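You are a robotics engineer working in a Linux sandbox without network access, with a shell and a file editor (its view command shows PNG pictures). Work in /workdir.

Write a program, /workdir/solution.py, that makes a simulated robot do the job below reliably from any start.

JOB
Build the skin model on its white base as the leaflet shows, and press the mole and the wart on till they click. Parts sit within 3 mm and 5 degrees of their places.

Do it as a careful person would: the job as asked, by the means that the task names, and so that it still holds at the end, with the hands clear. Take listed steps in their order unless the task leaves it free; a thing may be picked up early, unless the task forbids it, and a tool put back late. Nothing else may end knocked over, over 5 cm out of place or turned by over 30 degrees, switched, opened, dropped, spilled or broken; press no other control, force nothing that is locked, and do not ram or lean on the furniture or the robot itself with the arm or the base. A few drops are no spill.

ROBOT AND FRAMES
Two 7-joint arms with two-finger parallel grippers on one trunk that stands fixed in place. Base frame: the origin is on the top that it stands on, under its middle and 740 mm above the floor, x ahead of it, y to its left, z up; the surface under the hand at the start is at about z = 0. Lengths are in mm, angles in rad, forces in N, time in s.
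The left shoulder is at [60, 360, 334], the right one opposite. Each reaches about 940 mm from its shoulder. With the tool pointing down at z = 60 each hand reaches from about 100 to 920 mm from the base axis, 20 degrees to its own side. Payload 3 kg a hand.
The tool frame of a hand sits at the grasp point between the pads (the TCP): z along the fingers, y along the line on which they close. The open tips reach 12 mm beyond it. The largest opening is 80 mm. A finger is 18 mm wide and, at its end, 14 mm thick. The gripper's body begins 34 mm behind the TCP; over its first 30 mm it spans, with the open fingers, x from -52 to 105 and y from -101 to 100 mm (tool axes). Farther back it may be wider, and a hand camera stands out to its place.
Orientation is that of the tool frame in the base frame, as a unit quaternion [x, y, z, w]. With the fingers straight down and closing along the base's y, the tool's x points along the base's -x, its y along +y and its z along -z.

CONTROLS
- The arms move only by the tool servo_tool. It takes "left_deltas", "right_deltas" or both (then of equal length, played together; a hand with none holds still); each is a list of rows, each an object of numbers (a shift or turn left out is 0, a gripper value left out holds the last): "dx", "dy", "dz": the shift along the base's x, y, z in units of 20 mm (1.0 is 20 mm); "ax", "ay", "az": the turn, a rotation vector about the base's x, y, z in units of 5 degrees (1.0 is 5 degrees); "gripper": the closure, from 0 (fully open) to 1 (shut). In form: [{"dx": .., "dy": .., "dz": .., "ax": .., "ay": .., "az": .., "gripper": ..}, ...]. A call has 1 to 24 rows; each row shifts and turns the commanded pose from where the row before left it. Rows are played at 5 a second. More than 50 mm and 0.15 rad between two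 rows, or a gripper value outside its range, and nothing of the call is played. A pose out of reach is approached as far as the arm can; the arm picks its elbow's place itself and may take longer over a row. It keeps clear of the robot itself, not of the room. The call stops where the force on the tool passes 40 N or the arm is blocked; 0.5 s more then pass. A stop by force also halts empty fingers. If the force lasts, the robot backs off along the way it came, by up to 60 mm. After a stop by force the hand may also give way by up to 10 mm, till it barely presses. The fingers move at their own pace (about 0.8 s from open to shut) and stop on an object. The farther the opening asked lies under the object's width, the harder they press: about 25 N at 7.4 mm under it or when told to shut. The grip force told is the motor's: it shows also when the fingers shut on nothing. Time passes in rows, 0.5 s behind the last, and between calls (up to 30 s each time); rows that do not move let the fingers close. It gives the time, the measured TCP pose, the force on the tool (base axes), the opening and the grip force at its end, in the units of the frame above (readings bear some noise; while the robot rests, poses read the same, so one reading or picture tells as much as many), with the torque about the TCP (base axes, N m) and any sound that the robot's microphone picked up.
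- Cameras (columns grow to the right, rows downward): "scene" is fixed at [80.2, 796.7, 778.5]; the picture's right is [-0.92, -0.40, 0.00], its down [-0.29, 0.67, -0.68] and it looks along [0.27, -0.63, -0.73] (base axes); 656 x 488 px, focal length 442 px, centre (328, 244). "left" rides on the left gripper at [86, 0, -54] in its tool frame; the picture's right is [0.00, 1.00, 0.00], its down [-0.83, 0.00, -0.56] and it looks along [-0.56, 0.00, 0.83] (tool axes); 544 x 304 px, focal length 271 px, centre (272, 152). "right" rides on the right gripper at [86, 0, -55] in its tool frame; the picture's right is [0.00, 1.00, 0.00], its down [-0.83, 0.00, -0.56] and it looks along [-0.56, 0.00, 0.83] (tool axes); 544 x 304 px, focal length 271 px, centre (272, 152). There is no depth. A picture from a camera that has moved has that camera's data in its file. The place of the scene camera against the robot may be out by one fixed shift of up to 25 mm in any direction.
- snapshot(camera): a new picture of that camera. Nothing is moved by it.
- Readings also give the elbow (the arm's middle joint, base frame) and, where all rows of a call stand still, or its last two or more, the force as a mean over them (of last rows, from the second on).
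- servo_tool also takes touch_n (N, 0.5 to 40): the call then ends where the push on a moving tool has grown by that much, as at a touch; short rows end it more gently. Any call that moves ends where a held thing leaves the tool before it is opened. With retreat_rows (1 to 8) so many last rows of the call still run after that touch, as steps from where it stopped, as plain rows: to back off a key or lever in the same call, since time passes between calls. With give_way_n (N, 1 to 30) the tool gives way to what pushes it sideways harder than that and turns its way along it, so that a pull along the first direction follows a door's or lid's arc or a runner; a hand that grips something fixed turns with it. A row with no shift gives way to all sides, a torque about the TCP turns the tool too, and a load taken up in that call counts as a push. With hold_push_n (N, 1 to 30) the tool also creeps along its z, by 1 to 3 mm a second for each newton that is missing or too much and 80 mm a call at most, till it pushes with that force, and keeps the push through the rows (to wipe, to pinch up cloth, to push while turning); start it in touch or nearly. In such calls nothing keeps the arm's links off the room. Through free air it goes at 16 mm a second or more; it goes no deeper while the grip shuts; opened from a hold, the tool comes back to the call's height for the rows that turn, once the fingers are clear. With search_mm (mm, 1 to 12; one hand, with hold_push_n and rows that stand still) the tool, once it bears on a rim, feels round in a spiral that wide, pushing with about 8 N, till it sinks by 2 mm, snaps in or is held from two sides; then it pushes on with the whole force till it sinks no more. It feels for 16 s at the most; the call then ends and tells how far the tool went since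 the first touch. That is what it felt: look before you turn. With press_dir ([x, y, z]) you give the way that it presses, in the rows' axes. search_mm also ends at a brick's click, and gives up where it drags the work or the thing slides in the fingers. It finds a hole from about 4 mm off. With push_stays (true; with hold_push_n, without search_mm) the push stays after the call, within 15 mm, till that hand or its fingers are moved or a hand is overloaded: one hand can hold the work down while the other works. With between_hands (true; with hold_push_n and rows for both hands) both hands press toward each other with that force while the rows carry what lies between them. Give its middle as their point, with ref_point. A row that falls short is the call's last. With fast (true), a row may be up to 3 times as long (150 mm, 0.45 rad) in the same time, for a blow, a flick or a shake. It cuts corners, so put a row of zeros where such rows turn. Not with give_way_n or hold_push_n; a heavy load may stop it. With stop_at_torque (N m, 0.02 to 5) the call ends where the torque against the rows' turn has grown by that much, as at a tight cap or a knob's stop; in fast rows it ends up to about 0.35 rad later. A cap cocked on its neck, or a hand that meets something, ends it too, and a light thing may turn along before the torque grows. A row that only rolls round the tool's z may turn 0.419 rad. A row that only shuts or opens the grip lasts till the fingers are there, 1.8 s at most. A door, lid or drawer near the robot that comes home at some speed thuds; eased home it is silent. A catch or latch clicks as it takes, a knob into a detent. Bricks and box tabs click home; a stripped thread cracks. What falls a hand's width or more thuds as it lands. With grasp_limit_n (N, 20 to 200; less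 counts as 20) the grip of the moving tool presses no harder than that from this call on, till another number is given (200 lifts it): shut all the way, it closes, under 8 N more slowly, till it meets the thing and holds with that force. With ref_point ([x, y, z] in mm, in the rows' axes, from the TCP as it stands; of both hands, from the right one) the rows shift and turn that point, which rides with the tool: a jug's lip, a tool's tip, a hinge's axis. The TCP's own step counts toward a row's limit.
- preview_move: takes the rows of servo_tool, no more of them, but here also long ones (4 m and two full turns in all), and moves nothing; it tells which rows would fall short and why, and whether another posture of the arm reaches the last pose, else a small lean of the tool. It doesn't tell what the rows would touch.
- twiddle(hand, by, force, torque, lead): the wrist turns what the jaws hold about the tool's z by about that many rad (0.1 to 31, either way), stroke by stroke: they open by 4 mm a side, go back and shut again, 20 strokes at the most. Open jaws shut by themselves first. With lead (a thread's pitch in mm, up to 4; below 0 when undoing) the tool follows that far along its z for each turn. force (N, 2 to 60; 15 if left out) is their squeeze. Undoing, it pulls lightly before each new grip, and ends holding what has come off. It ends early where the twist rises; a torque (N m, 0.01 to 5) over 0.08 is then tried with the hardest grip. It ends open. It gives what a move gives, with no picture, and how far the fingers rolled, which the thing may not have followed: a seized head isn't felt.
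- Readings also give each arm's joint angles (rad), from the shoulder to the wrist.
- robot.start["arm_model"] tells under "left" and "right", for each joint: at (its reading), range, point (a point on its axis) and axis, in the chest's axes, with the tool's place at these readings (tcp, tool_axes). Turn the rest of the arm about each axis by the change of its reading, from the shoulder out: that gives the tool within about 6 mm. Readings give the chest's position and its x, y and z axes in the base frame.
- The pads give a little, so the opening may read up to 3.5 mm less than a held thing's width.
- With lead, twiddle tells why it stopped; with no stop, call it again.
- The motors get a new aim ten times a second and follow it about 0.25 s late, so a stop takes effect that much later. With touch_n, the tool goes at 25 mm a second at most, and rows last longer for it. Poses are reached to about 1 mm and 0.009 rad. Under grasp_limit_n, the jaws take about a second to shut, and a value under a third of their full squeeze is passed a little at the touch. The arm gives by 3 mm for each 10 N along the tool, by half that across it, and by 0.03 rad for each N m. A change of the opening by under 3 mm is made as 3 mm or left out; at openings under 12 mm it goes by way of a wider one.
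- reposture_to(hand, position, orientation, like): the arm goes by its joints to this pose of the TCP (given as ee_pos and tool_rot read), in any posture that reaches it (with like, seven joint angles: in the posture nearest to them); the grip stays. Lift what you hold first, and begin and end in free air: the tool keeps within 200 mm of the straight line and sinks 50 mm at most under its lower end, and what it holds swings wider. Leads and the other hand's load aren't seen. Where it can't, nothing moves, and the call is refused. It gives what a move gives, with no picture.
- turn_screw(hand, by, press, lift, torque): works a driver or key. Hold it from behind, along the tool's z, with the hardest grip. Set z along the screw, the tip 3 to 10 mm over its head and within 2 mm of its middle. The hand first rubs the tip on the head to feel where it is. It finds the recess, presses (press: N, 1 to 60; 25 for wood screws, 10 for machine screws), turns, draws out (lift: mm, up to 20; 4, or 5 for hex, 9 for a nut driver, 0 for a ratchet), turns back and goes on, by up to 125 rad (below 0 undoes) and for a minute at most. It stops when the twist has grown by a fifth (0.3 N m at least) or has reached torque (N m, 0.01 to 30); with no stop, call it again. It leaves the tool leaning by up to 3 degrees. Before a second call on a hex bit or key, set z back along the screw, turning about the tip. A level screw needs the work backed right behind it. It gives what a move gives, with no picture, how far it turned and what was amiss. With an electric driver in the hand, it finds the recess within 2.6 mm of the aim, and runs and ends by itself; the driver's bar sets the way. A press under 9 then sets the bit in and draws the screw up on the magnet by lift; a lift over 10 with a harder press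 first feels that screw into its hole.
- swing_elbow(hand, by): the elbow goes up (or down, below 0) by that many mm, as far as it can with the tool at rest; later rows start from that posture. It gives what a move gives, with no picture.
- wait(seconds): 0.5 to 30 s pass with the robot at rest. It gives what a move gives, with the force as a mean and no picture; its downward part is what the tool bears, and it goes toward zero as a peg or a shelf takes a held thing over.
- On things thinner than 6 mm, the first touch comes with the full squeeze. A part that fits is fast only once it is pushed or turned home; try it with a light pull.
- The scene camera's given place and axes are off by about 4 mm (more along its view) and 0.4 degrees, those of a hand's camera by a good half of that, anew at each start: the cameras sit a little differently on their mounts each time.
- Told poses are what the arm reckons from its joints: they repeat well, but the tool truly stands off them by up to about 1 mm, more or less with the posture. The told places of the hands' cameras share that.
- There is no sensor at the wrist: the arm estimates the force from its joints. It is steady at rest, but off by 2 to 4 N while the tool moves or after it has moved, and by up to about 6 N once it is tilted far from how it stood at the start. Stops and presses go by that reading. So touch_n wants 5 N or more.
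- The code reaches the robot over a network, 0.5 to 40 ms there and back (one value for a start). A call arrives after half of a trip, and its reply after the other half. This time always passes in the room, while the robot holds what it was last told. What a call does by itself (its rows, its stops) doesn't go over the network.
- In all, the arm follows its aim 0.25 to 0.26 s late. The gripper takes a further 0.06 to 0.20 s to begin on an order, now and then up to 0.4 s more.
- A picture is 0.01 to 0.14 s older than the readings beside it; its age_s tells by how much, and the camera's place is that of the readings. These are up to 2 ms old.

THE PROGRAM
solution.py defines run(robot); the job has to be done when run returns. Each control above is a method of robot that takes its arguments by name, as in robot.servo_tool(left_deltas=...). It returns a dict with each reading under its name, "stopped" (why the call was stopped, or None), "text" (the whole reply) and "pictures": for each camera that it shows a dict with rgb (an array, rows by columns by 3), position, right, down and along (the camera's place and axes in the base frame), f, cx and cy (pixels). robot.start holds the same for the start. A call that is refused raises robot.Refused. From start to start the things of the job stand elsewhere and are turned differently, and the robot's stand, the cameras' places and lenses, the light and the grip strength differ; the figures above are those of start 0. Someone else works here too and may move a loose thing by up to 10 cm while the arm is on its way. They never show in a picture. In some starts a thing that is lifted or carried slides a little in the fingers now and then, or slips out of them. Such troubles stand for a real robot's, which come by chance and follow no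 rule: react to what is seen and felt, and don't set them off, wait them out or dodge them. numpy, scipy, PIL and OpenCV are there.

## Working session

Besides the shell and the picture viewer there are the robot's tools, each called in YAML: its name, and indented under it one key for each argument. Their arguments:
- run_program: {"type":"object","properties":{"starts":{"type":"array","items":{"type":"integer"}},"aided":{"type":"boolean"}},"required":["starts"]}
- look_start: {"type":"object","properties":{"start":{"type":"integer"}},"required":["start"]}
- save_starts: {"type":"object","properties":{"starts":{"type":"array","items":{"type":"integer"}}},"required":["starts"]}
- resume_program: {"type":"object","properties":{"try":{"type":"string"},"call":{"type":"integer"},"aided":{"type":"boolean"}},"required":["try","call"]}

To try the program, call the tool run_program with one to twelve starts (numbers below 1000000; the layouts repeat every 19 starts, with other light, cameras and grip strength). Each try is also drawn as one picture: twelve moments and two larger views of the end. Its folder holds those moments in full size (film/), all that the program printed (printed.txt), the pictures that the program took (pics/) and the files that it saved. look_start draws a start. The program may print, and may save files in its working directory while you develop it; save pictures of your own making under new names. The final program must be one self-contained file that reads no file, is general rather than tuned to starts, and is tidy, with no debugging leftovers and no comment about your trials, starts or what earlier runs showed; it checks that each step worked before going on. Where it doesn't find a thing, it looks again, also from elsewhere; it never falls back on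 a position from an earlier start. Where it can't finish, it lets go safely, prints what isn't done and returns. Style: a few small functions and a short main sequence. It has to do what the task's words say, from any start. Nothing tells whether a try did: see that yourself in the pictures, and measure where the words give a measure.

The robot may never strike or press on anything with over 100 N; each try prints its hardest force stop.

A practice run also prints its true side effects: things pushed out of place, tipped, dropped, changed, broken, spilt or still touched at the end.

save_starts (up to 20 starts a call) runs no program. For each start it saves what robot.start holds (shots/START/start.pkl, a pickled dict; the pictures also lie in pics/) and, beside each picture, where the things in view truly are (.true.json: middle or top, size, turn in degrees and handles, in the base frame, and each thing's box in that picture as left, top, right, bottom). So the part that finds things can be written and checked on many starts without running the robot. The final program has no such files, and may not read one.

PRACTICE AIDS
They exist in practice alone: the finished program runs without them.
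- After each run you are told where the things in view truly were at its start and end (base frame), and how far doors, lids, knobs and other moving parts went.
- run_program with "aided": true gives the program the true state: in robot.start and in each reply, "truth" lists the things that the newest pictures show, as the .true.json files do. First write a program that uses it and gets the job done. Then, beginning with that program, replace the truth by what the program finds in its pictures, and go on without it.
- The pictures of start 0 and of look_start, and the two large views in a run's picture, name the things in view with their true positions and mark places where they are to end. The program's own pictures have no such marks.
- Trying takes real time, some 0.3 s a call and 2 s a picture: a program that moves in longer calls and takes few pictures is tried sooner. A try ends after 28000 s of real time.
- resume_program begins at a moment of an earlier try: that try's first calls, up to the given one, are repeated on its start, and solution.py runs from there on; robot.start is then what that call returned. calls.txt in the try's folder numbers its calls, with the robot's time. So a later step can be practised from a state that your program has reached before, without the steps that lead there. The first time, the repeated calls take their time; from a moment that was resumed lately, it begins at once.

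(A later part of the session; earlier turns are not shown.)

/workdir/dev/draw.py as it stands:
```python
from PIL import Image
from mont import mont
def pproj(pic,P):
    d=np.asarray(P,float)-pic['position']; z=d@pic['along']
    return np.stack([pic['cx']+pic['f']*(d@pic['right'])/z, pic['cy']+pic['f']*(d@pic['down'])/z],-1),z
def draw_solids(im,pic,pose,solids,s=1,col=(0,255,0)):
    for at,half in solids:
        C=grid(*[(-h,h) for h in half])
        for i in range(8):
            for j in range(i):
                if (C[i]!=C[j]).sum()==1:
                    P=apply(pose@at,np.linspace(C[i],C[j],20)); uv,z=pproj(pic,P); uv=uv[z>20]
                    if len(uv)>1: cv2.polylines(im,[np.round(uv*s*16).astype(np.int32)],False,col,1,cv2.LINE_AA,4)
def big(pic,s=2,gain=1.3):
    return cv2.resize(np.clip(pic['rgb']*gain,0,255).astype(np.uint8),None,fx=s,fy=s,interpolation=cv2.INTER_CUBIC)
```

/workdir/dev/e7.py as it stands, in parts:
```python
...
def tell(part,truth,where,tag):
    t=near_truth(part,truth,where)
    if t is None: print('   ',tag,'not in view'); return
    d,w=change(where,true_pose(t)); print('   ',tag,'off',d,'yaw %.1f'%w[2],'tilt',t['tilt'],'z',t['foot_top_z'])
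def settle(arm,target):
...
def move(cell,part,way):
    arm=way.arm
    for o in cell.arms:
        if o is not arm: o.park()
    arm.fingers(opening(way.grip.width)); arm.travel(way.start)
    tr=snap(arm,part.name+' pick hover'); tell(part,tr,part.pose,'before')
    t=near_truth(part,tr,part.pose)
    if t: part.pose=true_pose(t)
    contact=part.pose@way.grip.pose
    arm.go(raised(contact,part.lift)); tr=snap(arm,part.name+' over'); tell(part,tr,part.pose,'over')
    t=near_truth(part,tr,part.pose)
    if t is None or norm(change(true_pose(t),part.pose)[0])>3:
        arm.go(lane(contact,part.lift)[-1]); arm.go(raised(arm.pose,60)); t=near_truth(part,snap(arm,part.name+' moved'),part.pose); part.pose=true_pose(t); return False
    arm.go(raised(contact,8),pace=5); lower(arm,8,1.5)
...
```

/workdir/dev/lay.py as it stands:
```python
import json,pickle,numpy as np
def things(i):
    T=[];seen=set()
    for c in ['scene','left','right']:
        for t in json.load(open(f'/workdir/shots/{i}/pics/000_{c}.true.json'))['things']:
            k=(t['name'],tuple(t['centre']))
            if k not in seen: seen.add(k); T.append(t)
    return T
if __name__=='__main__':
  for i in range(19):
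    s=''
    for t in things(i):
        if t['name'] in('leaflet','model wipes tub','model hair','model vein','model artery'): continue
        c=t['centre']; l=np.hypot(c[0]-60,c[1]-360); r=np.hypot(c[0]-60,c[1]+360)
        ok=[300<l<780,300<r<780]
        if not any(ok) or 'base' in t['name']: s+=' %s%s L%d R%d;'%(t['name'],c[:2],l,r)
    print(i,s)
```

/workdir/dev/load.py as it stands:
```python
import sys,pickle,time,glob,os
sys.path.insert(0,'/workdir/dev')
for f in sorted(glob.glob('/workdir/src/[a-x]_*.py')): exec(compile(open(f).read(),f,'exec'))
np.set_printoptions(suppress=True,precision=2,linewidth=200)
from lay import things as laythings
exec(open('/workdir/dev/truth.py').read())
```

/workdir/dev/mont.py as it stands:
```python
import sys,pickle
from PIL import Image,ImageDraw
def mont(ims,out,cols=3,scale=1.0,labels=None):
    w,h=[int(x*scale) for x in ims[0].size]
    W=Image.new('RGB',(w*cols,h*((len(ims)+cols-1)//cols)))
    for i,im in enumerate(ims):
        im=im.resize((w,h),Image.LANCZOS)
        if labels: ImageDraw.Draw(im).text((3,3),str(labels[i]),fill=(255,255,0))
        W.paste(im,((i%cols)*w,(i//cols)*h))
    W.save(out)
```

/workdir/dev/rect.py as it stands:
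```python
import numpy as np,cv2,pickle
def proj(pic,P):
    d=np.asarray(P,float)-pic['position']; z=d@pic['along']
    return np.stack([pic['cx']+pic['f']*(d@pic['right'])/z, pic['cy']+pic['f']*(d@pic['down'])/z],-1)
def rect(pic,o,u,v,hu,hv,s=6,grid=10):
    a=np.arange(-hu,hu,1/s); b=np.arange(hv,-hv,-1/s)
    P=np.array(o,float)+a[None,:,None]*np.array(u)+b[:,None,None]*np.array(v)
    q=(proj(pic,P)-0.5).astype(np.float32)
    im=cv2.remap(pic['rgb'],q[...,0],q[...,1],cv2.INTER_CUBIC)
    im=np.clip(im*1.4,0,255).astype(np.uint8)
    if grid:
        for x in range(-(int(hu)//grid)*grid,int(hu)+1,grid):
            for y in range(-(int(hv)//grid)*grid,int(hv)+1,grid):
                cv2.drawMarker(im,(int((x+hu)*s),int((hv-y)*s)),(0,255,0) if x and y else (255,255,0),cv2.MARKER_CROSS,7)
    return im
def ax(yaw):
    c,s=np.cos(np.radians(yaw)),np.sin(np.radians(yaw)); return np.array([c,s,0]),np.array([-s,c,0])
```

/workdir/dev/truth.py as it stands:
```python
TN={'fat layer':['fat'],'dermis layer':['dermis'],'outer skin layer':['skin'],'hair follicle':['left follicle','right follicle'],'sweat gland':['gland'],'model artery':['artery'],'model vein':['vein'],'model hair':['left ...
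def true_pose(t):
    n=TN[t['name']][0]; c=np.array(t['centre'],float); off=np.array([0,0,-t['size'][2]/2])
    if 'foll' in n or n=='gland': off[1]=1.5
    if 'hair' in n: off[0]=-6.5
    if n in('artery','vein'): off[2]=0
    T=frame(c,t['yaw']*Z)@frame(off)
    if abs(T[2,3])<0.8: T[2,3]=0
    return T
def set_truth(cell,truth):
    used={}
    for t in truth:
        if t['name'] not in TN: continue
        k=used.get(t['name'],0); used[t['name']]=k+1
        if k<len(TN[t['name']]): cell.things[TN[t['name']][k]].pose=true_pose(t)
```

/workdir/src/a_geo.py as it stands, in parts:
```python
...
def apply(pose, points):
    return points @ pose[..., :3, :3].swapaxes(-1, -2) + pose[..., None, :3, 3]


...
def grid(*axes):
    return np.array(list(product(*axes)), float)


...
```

View /workdir/v/m.png

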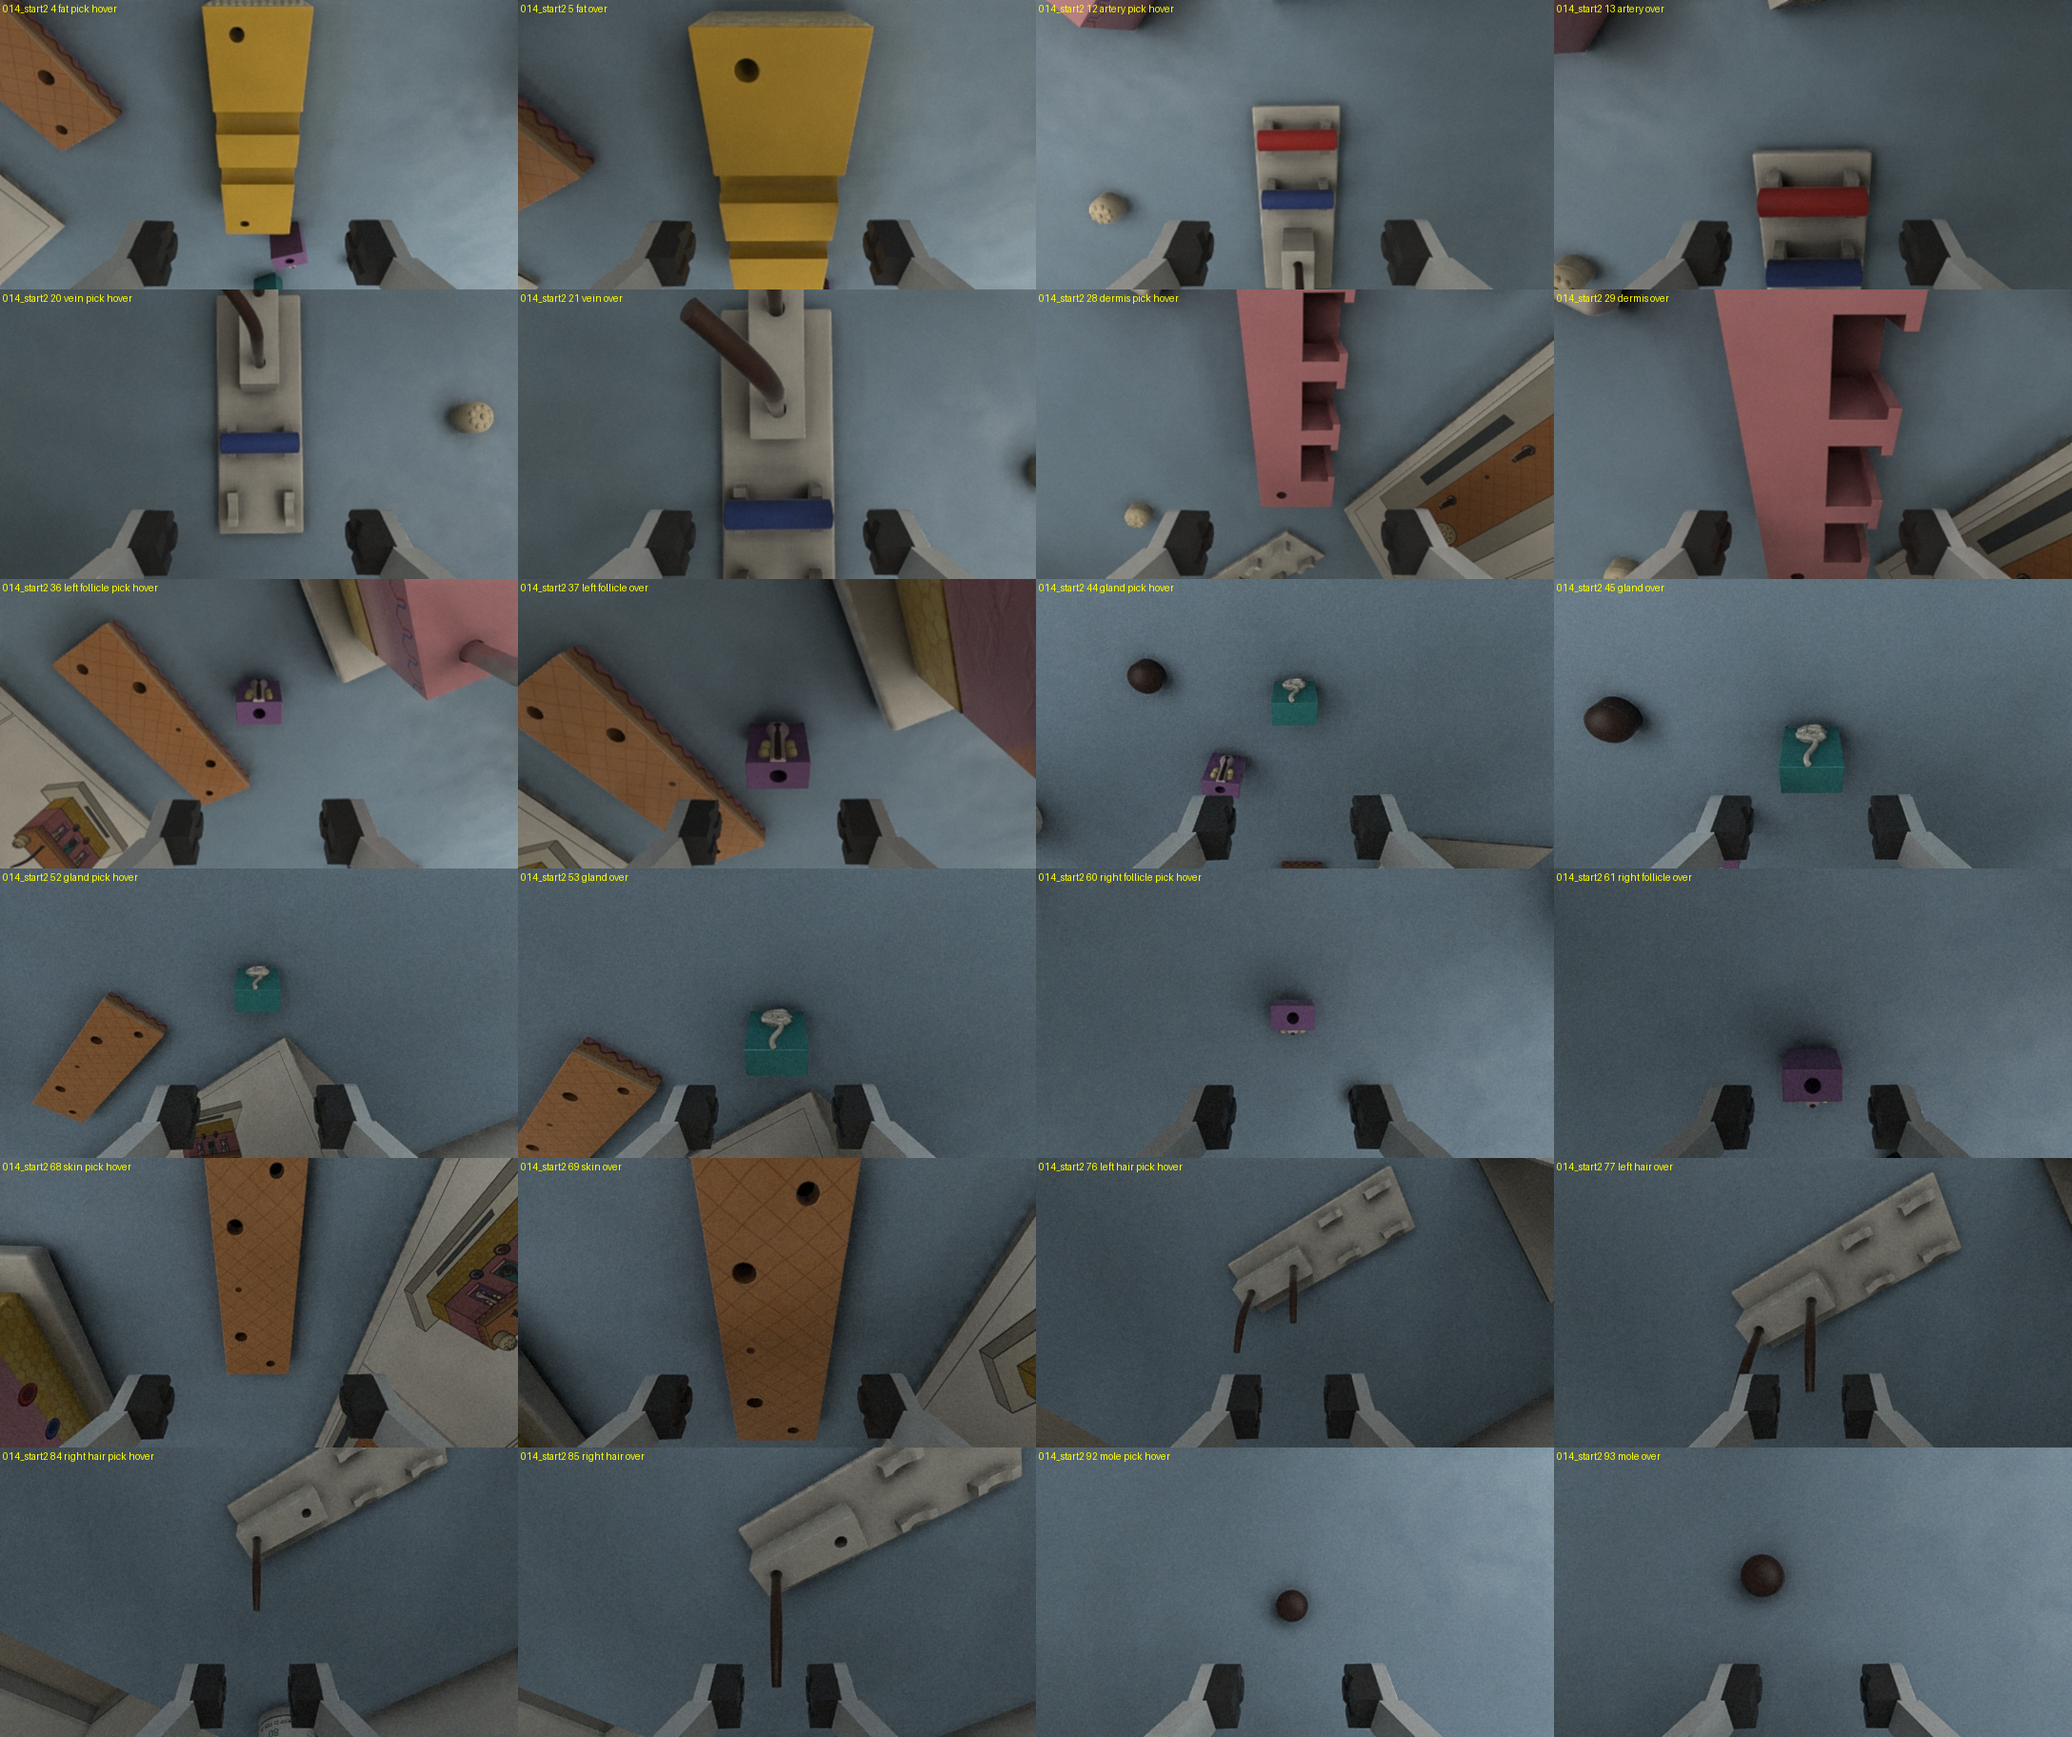

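```bash
cd /workdir && cat > dev/m2.py <<'E'
import sys,pickle
sys.path.insert(0,'/workdir/dev')
from mont import mont
from PIL import Image
r=sys.argv[1]; parts=sys.argv[2].split(','); tags=sys.argv[3].split(',')
L=pickle.load(open(f'/workdir/runs/{r}/log.pkl','rb'))
ims=[];lab=[]
for p in parts:
    for t in tags:
        c=[(i,l) for i,l in enumerate(L) if l['tag']==p+' '+t]
        if c: ims.append(Image.fromarray(c[-1][1]['pic']['rgb'])); lab.append(f"{c[-1][0]} {p} {t}")
        else: ims.append(Image.new('RGB',(544,304))); lab.append('')
mont(ims,'/workdir/v/m.png',len(tags),1.0,lab)
E
python dev/m2.py 014_start3 "fat,artery,dermis,gland,skin,left hair,wart" "lifted,put hover,above,placed"
```

```text
(no output)
```

View /workdir/v/m.png

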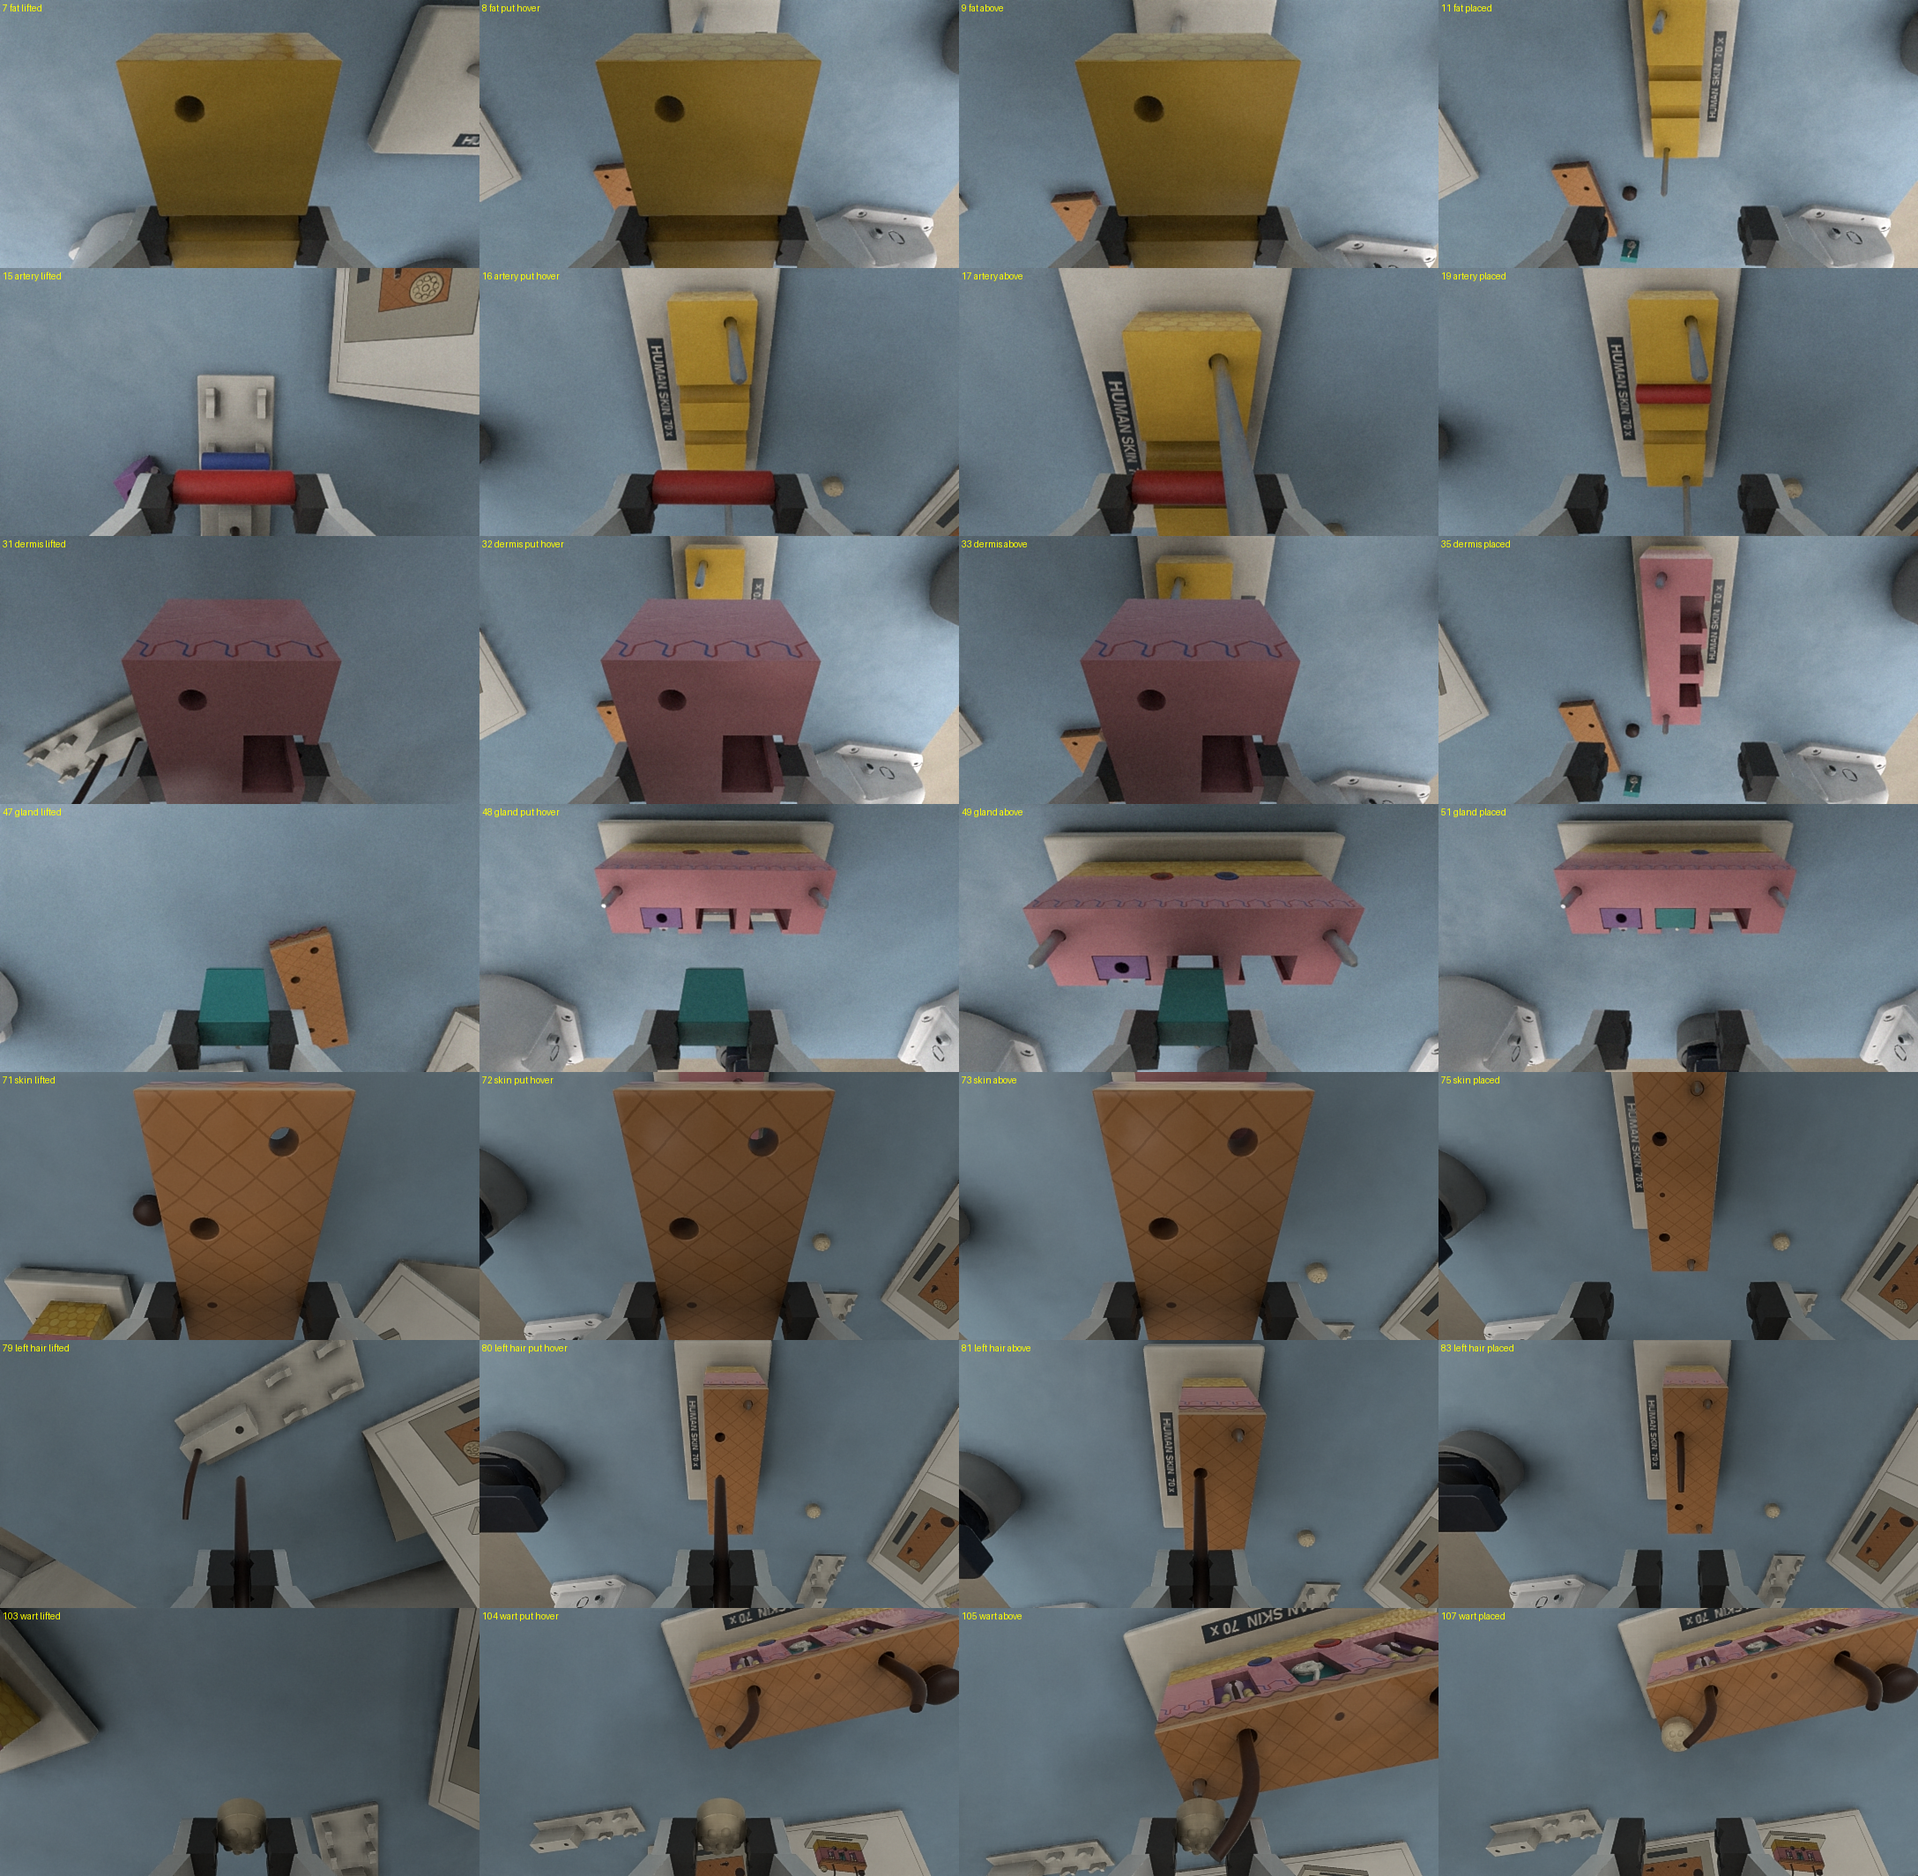

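```bash
cd /workdir && cat > dev/z1.py <<'E'
exec(open('/workdir/dev/load.py').read())
from rect import rect
from PIL import Image
from mont import mont
ims=[];lab=[]
for name in ('model mole','model wart','model hair'):
    C=[]
    for r in sorted(glob.glob('/workdir/runs/01[234]_*/log.pkl')):
        for i,l in enumerate(pickle.load(open(r,'rb'))):
            p=l['pic']
            for t in l['truth'] or []:
                if t['name']!=name or t['tilt']>4: continue
                T=true_pose(t); c=apply(T,np.array([[0,0,8 if 'hair' not in name else 65.]]))[0]; d=np.array(p['position'])-c; D=norm(d); d/=D
                z=(c-p['position'])@p['along']; u=p['cx']+p['f']*((c-p['position'])@p['right'])/z; v=p['cy']+p['f']*((c-p['position'])@p['down'])/z
                if not(60<u<480 and 40<v<200) or D>230: continue
                side=abs(d@T[:3,1]) if 'hair' in name else np.hypot(d[0],d[1])
                C.append((side*p['rgb'].mean()/D**.5,side,D,r[-20:-8],i,p,T,d))
    C.sort(key=lambda c:-c[0])
    for _,side,D,r,i,p,T,d in C[:4]:
        if 'hair' in name: im=rect(p,apply(T,np.array([[0,0,65.]]))[0],T[:3,0],Z,40,40,6,10)
        else:
            u=np.cross(Z,d);u/=norm(u); im=rect(p,apply(T,np.array([[0,0,8.]]))[0],u,np.cross(d,u),20,20,12,5)
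        ims.append(Image.fromarray(im)); lab.append('%s %d side %.2f D %.0f z %.0f'%(r,i,side,D,T[2,3]))
mont(ims,'/workdir/v/m.png',4,1,lab)
E
python dev/z1.py
```

```text
(no output)
```

View /workdir/v/m.png

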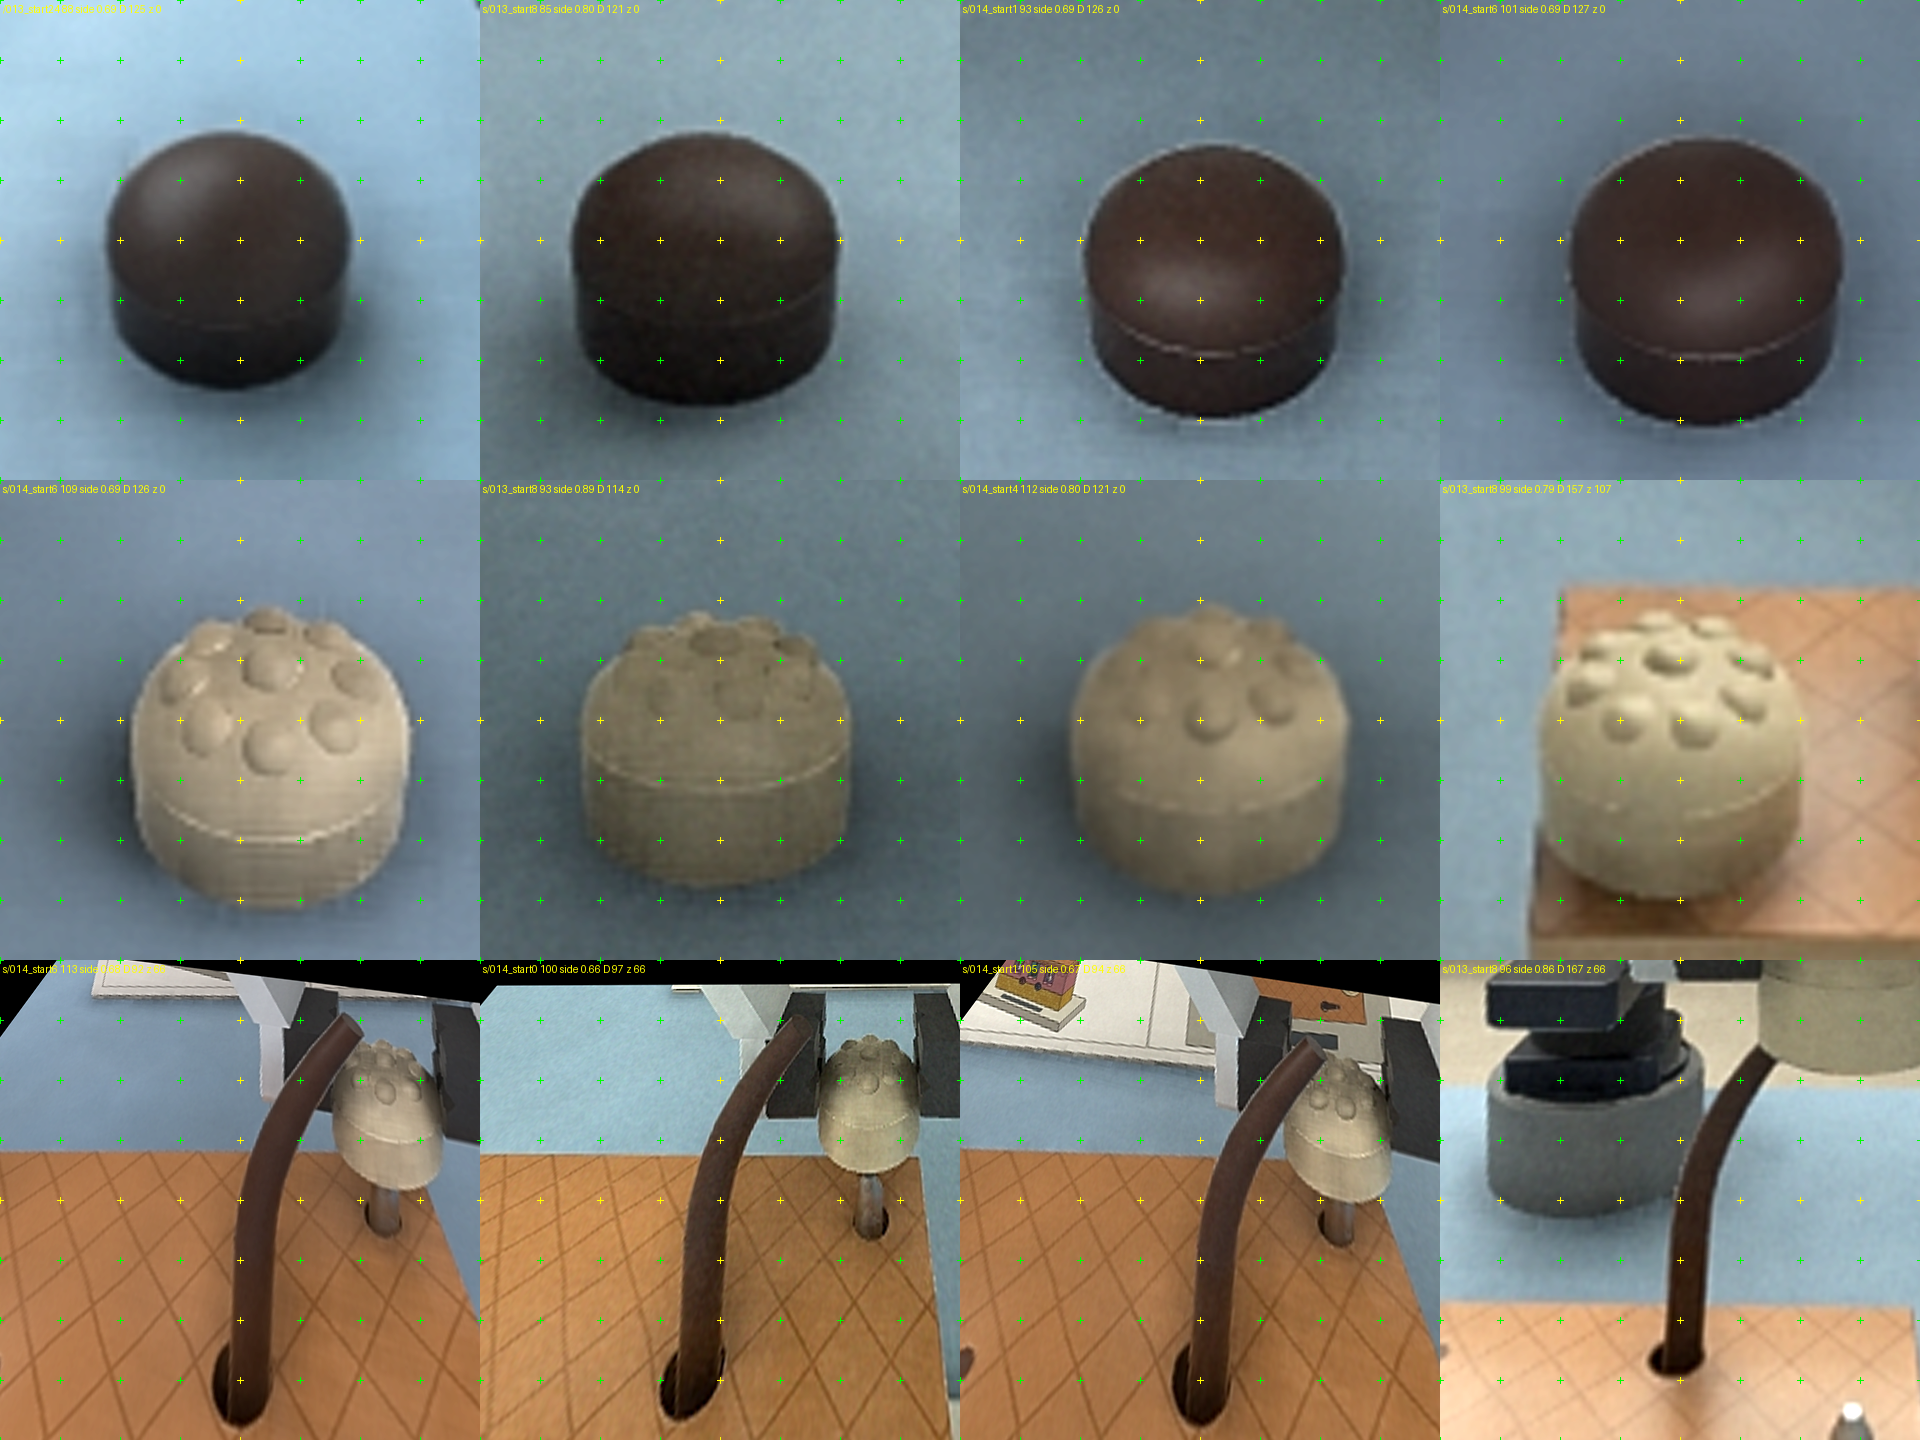

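```bash
cd /workdir && python - <<'E'
import json
for t in json.load(open('shots/0/pics/000_scene.true.json'))['things']: print({k:v for k,v in t.items() if k not in('box',)})
E
cat > dev/c1.py <<'E'
exec(open('/workdir/dev/load.py').read())
from draw import pproj
import matplotlib; matplotlib.use('Agg'); import matplotlib.pyplot as plt
PT={'fat layer':grid((-55,-45,0,45,55),(-15,0),[30]),'dermis layer':grid((-55,-30,0,30,55),(8,16),[44]),'outer skin layer':grid((-55,-20,20,55),(0,15),[14]),
'hair follicle':np.array([[-10,0,34],[10,0,34],[-11,0,17],[11,0,17.]]),'sweat gland':np.array([[-10,0,34],[10,0,34],[-11,0,17],[11,0,17.]]),'model artery':grid([0],(-15,0,15),[0]),'model vein':grid([0],(-15,0,15),[0]),
'model hair':np.array([[0,0,50],[0,0,60.]]),'model mole':np.array([[0,0,8],[0,0,3.]]),'model wart':np.array([[0,0,8],[0,0,3.]]),'skin model base':grid((-95,95),(-40,0),[18]),'model parts rest':grid((-80,-43,0),(-20,0,20),[4])}
S={k:[] for k in PT}; S['table']=[]; REF=[]
for r in sorted(glob.glob('/workdir/runs/01[234]_*/log.pkl')):
    for i,l in enumerate(pickle.load(open(r,'rb'))):
        if not any(k in l['tag'] for k in('survey','pick hover',' over')): continue
        p=l['pic']; im=cv2.GaussianBlur(p['rgb'].astype(np.float32),(0,0),1.0)+3; L=np.log(im)
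        F=np.stack([L[...,0]-L[...,1],L[...,2]-L[...,1],L.mean(2)],-1)
        blue=(F[...,1]-F[...,0]>0.15)&(F[...,1]-F[...,0]<0.7)&(F[...,0]<-0.03)
        if blue.mean()<0.1: print('little table',r,i,blue.mean()); continue
        ref=np.median(F[blue],0); REF.append(ref); F=F-ref
        S['table']+=list(F[blue][::4001])
        for t in l['truth'] or []:
            if t['name'] in PT and t['tilt']<4 and t['foot_top_z'][0]<20:
                uv,z=pproj(p,apply(true_pose(t),PT[t['name']]))
                for (u,v),zz in zip(uv,z):
                    if 5<u<539 and 5<v<225 and (zz<260 or 'hair'!=t['name'][-4:]): S[t['name']].append(F[int(v),int(u)])
REF=np.array(REF); print('ref',np.percentile(REF,[0,5,50,95,100],axis=0))
fig,ax=plt.subplots(1,2,figsize=(20,10))
for (k,v),c in zip(S.items(),['gold','pink','orange','purple','teal','red','blue','brown','black','olive','grey','lime','cyan']):
    v=np.array(v); print(k,len(v),*np.percentile(v,[10,50,90],axis=0).T); v=v[::max(1,len(v)//700)]
    ax[0].scatter(v[:,0],v[:,1],s=5,c=c,label=k); ax[1].scatter(v[:,0]-v[:,1],v[:,2],s=5,c=c)
ax[0].legend(); ax[0].grid(); ax[1].grid(); plt.tight_layout(); plt.savefig('/workdir/v/m.png',dpi=80)
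E
python dev/c1.py
```

```text
{'name': 'fat layer', 'centre': [452.0, 272.0, 15.0], 'size': [160.0, 50.0, 30.0], 'yaw': -88.0, 'tilt': 0, 'foot_top_z': [0.0, 30.0]}
{'name': 'dermis layer', 'centre': [335.0, 79.0, 22.0], 'size': [160.0, 50.0, 44.0], 'yaw': -83.0, 'tilt': 0, 'foot_top_z': [0.0, 44.0]}
{'name': 'outer skin layer', 'centre': [403.0, 538.0, 7.0], 'size': [160.0, 50.0, 14.0], 'yaw': 26.0, 'tilt': 0, 'foot_top_z': [0.0, 14.0]}
{'name': 'hair follicle', 'centre': [353.0, 240.0, 17.0], 'size': [29.0, 20.0, 34.0], 'yaw': -67.0, 'tilt': 0, 'foot_top_z': [0.0, 34.0]}
{'name': 'hair follicle', 'centre': [262.0, 577.0, 17.0], 'size': [29.0, 20.0, 34.0], 'yaw': 67.0, 'tilt': 0, 'foot_top_z': [0.0, 34.0]}
{'name': 'sweat gland', 'centre': [188.0, 438.0, 17.0], 'size': [29.0, 20.0, 34.0], 'yaw': -129.0, 'tilt': 0, 'foot_top_z': [0.0, 34.0]}
{'name': 'model artery', 'centre': [357.0, -105.0, 20.0], 'size': [14.0, 50.0, 14.0], 'yaw': -83.0, 'tilt': 9, 'foot_top_z': [12.0, 28.0]}
{'name': 'model vein', 'centre': [363.0, -150.0, 20.0], 'size': [14.0, 50.0, 14.0], 'yaw': -83.0, 'tilt': 9, 'foot_top_z': [12.0, 28.0]}
{'name': 'model hair', 'centre': [376.0, -202.0, 56.0], 'size': [20.0, 7.0, 96.0], 'yaw': -22.0, 'tilt': 2, 'foot_top_z': [8.0, 105.0]}
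{'name': 'model hair', 'centre': [382.0, -245.0, 56.0], 'size': [20.0, 7.0, 96.0], 'yaw': -22.0, 'tilt': 2, 'foot_top_z': [8.0, 105.0]}
{'name': 'model mole', 'centre': [141.0, 501.0, 8.0], 'size': [22.0, 22.0, 16.0], 'yaw': 83.0, 'tilt': 0, 'foot_top_z': [0.0, 16.0]}
{'name': 'model wart', 'centre': [457.0, 77.0, 8.0], 'size': [22.0, 22.0, 16.0], 'yaw': 141.0, 'tilt': 0, 'foot_top_z': [0.0, 16.0]}
{'name': 'leaflet', 'centre': [640.0, 123.0, 133.0], 'size': [420.0, 193.0, 265.0], 'yaw': -88.0, 'tilt': 0, 'foot_top_z': [0.0, 265.0]}
{'name': 'model parts rest', 'centre': [366.0, -171.0, 16.0], 'size': [170.0, 60.0, 32.0], 'yaw': -83.0, 'tilt': 0, 'foot_top_z': [0.0, 32.0]}
{'name': 'model wipes tub', 'centre': [699.0, -400.0, 70.0], 'size': [84.0, 82.0, 140.0], 'yaw': -102.0, 'tilt': 0, 'foot_top_z': [0.0, 140.0]}Traceback (most recent call last):
  File "/workdir/dev/c1.py", line 3, in <module>
    import matplotlib; matplotlib.use('Agg'); import matplotlib.pyplot as plt
    ^^^^^^^^^^^^^^^^^
ModuleNotFoundError: No module named 'matplotlib'
```

```bash
cd /workdir && python - <<'E'
s=open('dev/c1.py').read()
s=s.replace("import matplotlib; matplotlib.use('Agg'); import matplotlib.pyplot as plt\n","")
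s=s[:s.index('fig,ax')]+'''
im=np.full((900,1800,3),255,np.uint8)
def pa(a,b): return (int(300+a*330),int(300-b*330))
def pb(a,b): return (int(1150+a*230),int(300-b*250))
for g in np.arange(-2,3.1,.5):
    for f,(a,b) in ((pa,((-1,1.8),(-1.8,.9))),(pb,((-1,2.8),(-2.3,1.1)))):
        if a[0]<=g<=a[1]: cv2.line(im,f(g,b[0]),f(g,b[1]),(220,220,220)); cv2.putText(im,'%.1f'%g,f(g,b[0]+.05),0,.4,(0,0,0))
        if b[0]<=g<=b[1]: cv2.line(im,f(a[0],g),f(a[1],g),(220,220,220)); cv2.putText(im,'%.1f'%g,f(a[0]+.1,g),0,.4,(0,0,0))
for (k,v),c in zip(S.items(),[(0,200,230),(180,130,255),(0,130,255),(160,0,130),(128,128,0),(0,0,255),(255,0,0),(20,60,140),(0,0,0),(0,140,140),(150,150,150),(0,255,0),(255,255,0)]):
    v=np.array(v); print(k,len(v),*np.percentile(v,[10,50,90],axis=0).T); v=v[::max(1,len(v)//700)]
    for a,b,l in v: cv2.circle(im,pa(a,b),2,c,-1); cv2.circle(im,pb(a-b,l),2,c,-1)
cv2.imwrite('/workdir/v/m.png',im)
'''
open('dev/c1.py','w').write(s)
E
python dev/c1.py
```

```text
Traceback (most recent call last):
  File "/workdir/dev/c1.py", line 18, in <module>
    uv,z=pproj(p,apply(true_pose(t),PT[t['name']]))
         ~~~~~^^^^^^^^^^^^^^^^^^^^^^^^^^^^^^^^^^^^^
  File "/workdir/dev/draw.py", line 4, in pproj
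    d=np.asarray(P,float)-pic['position']; z=d@pic['along']
      ^^
NameError: name 'np' is not defined
```

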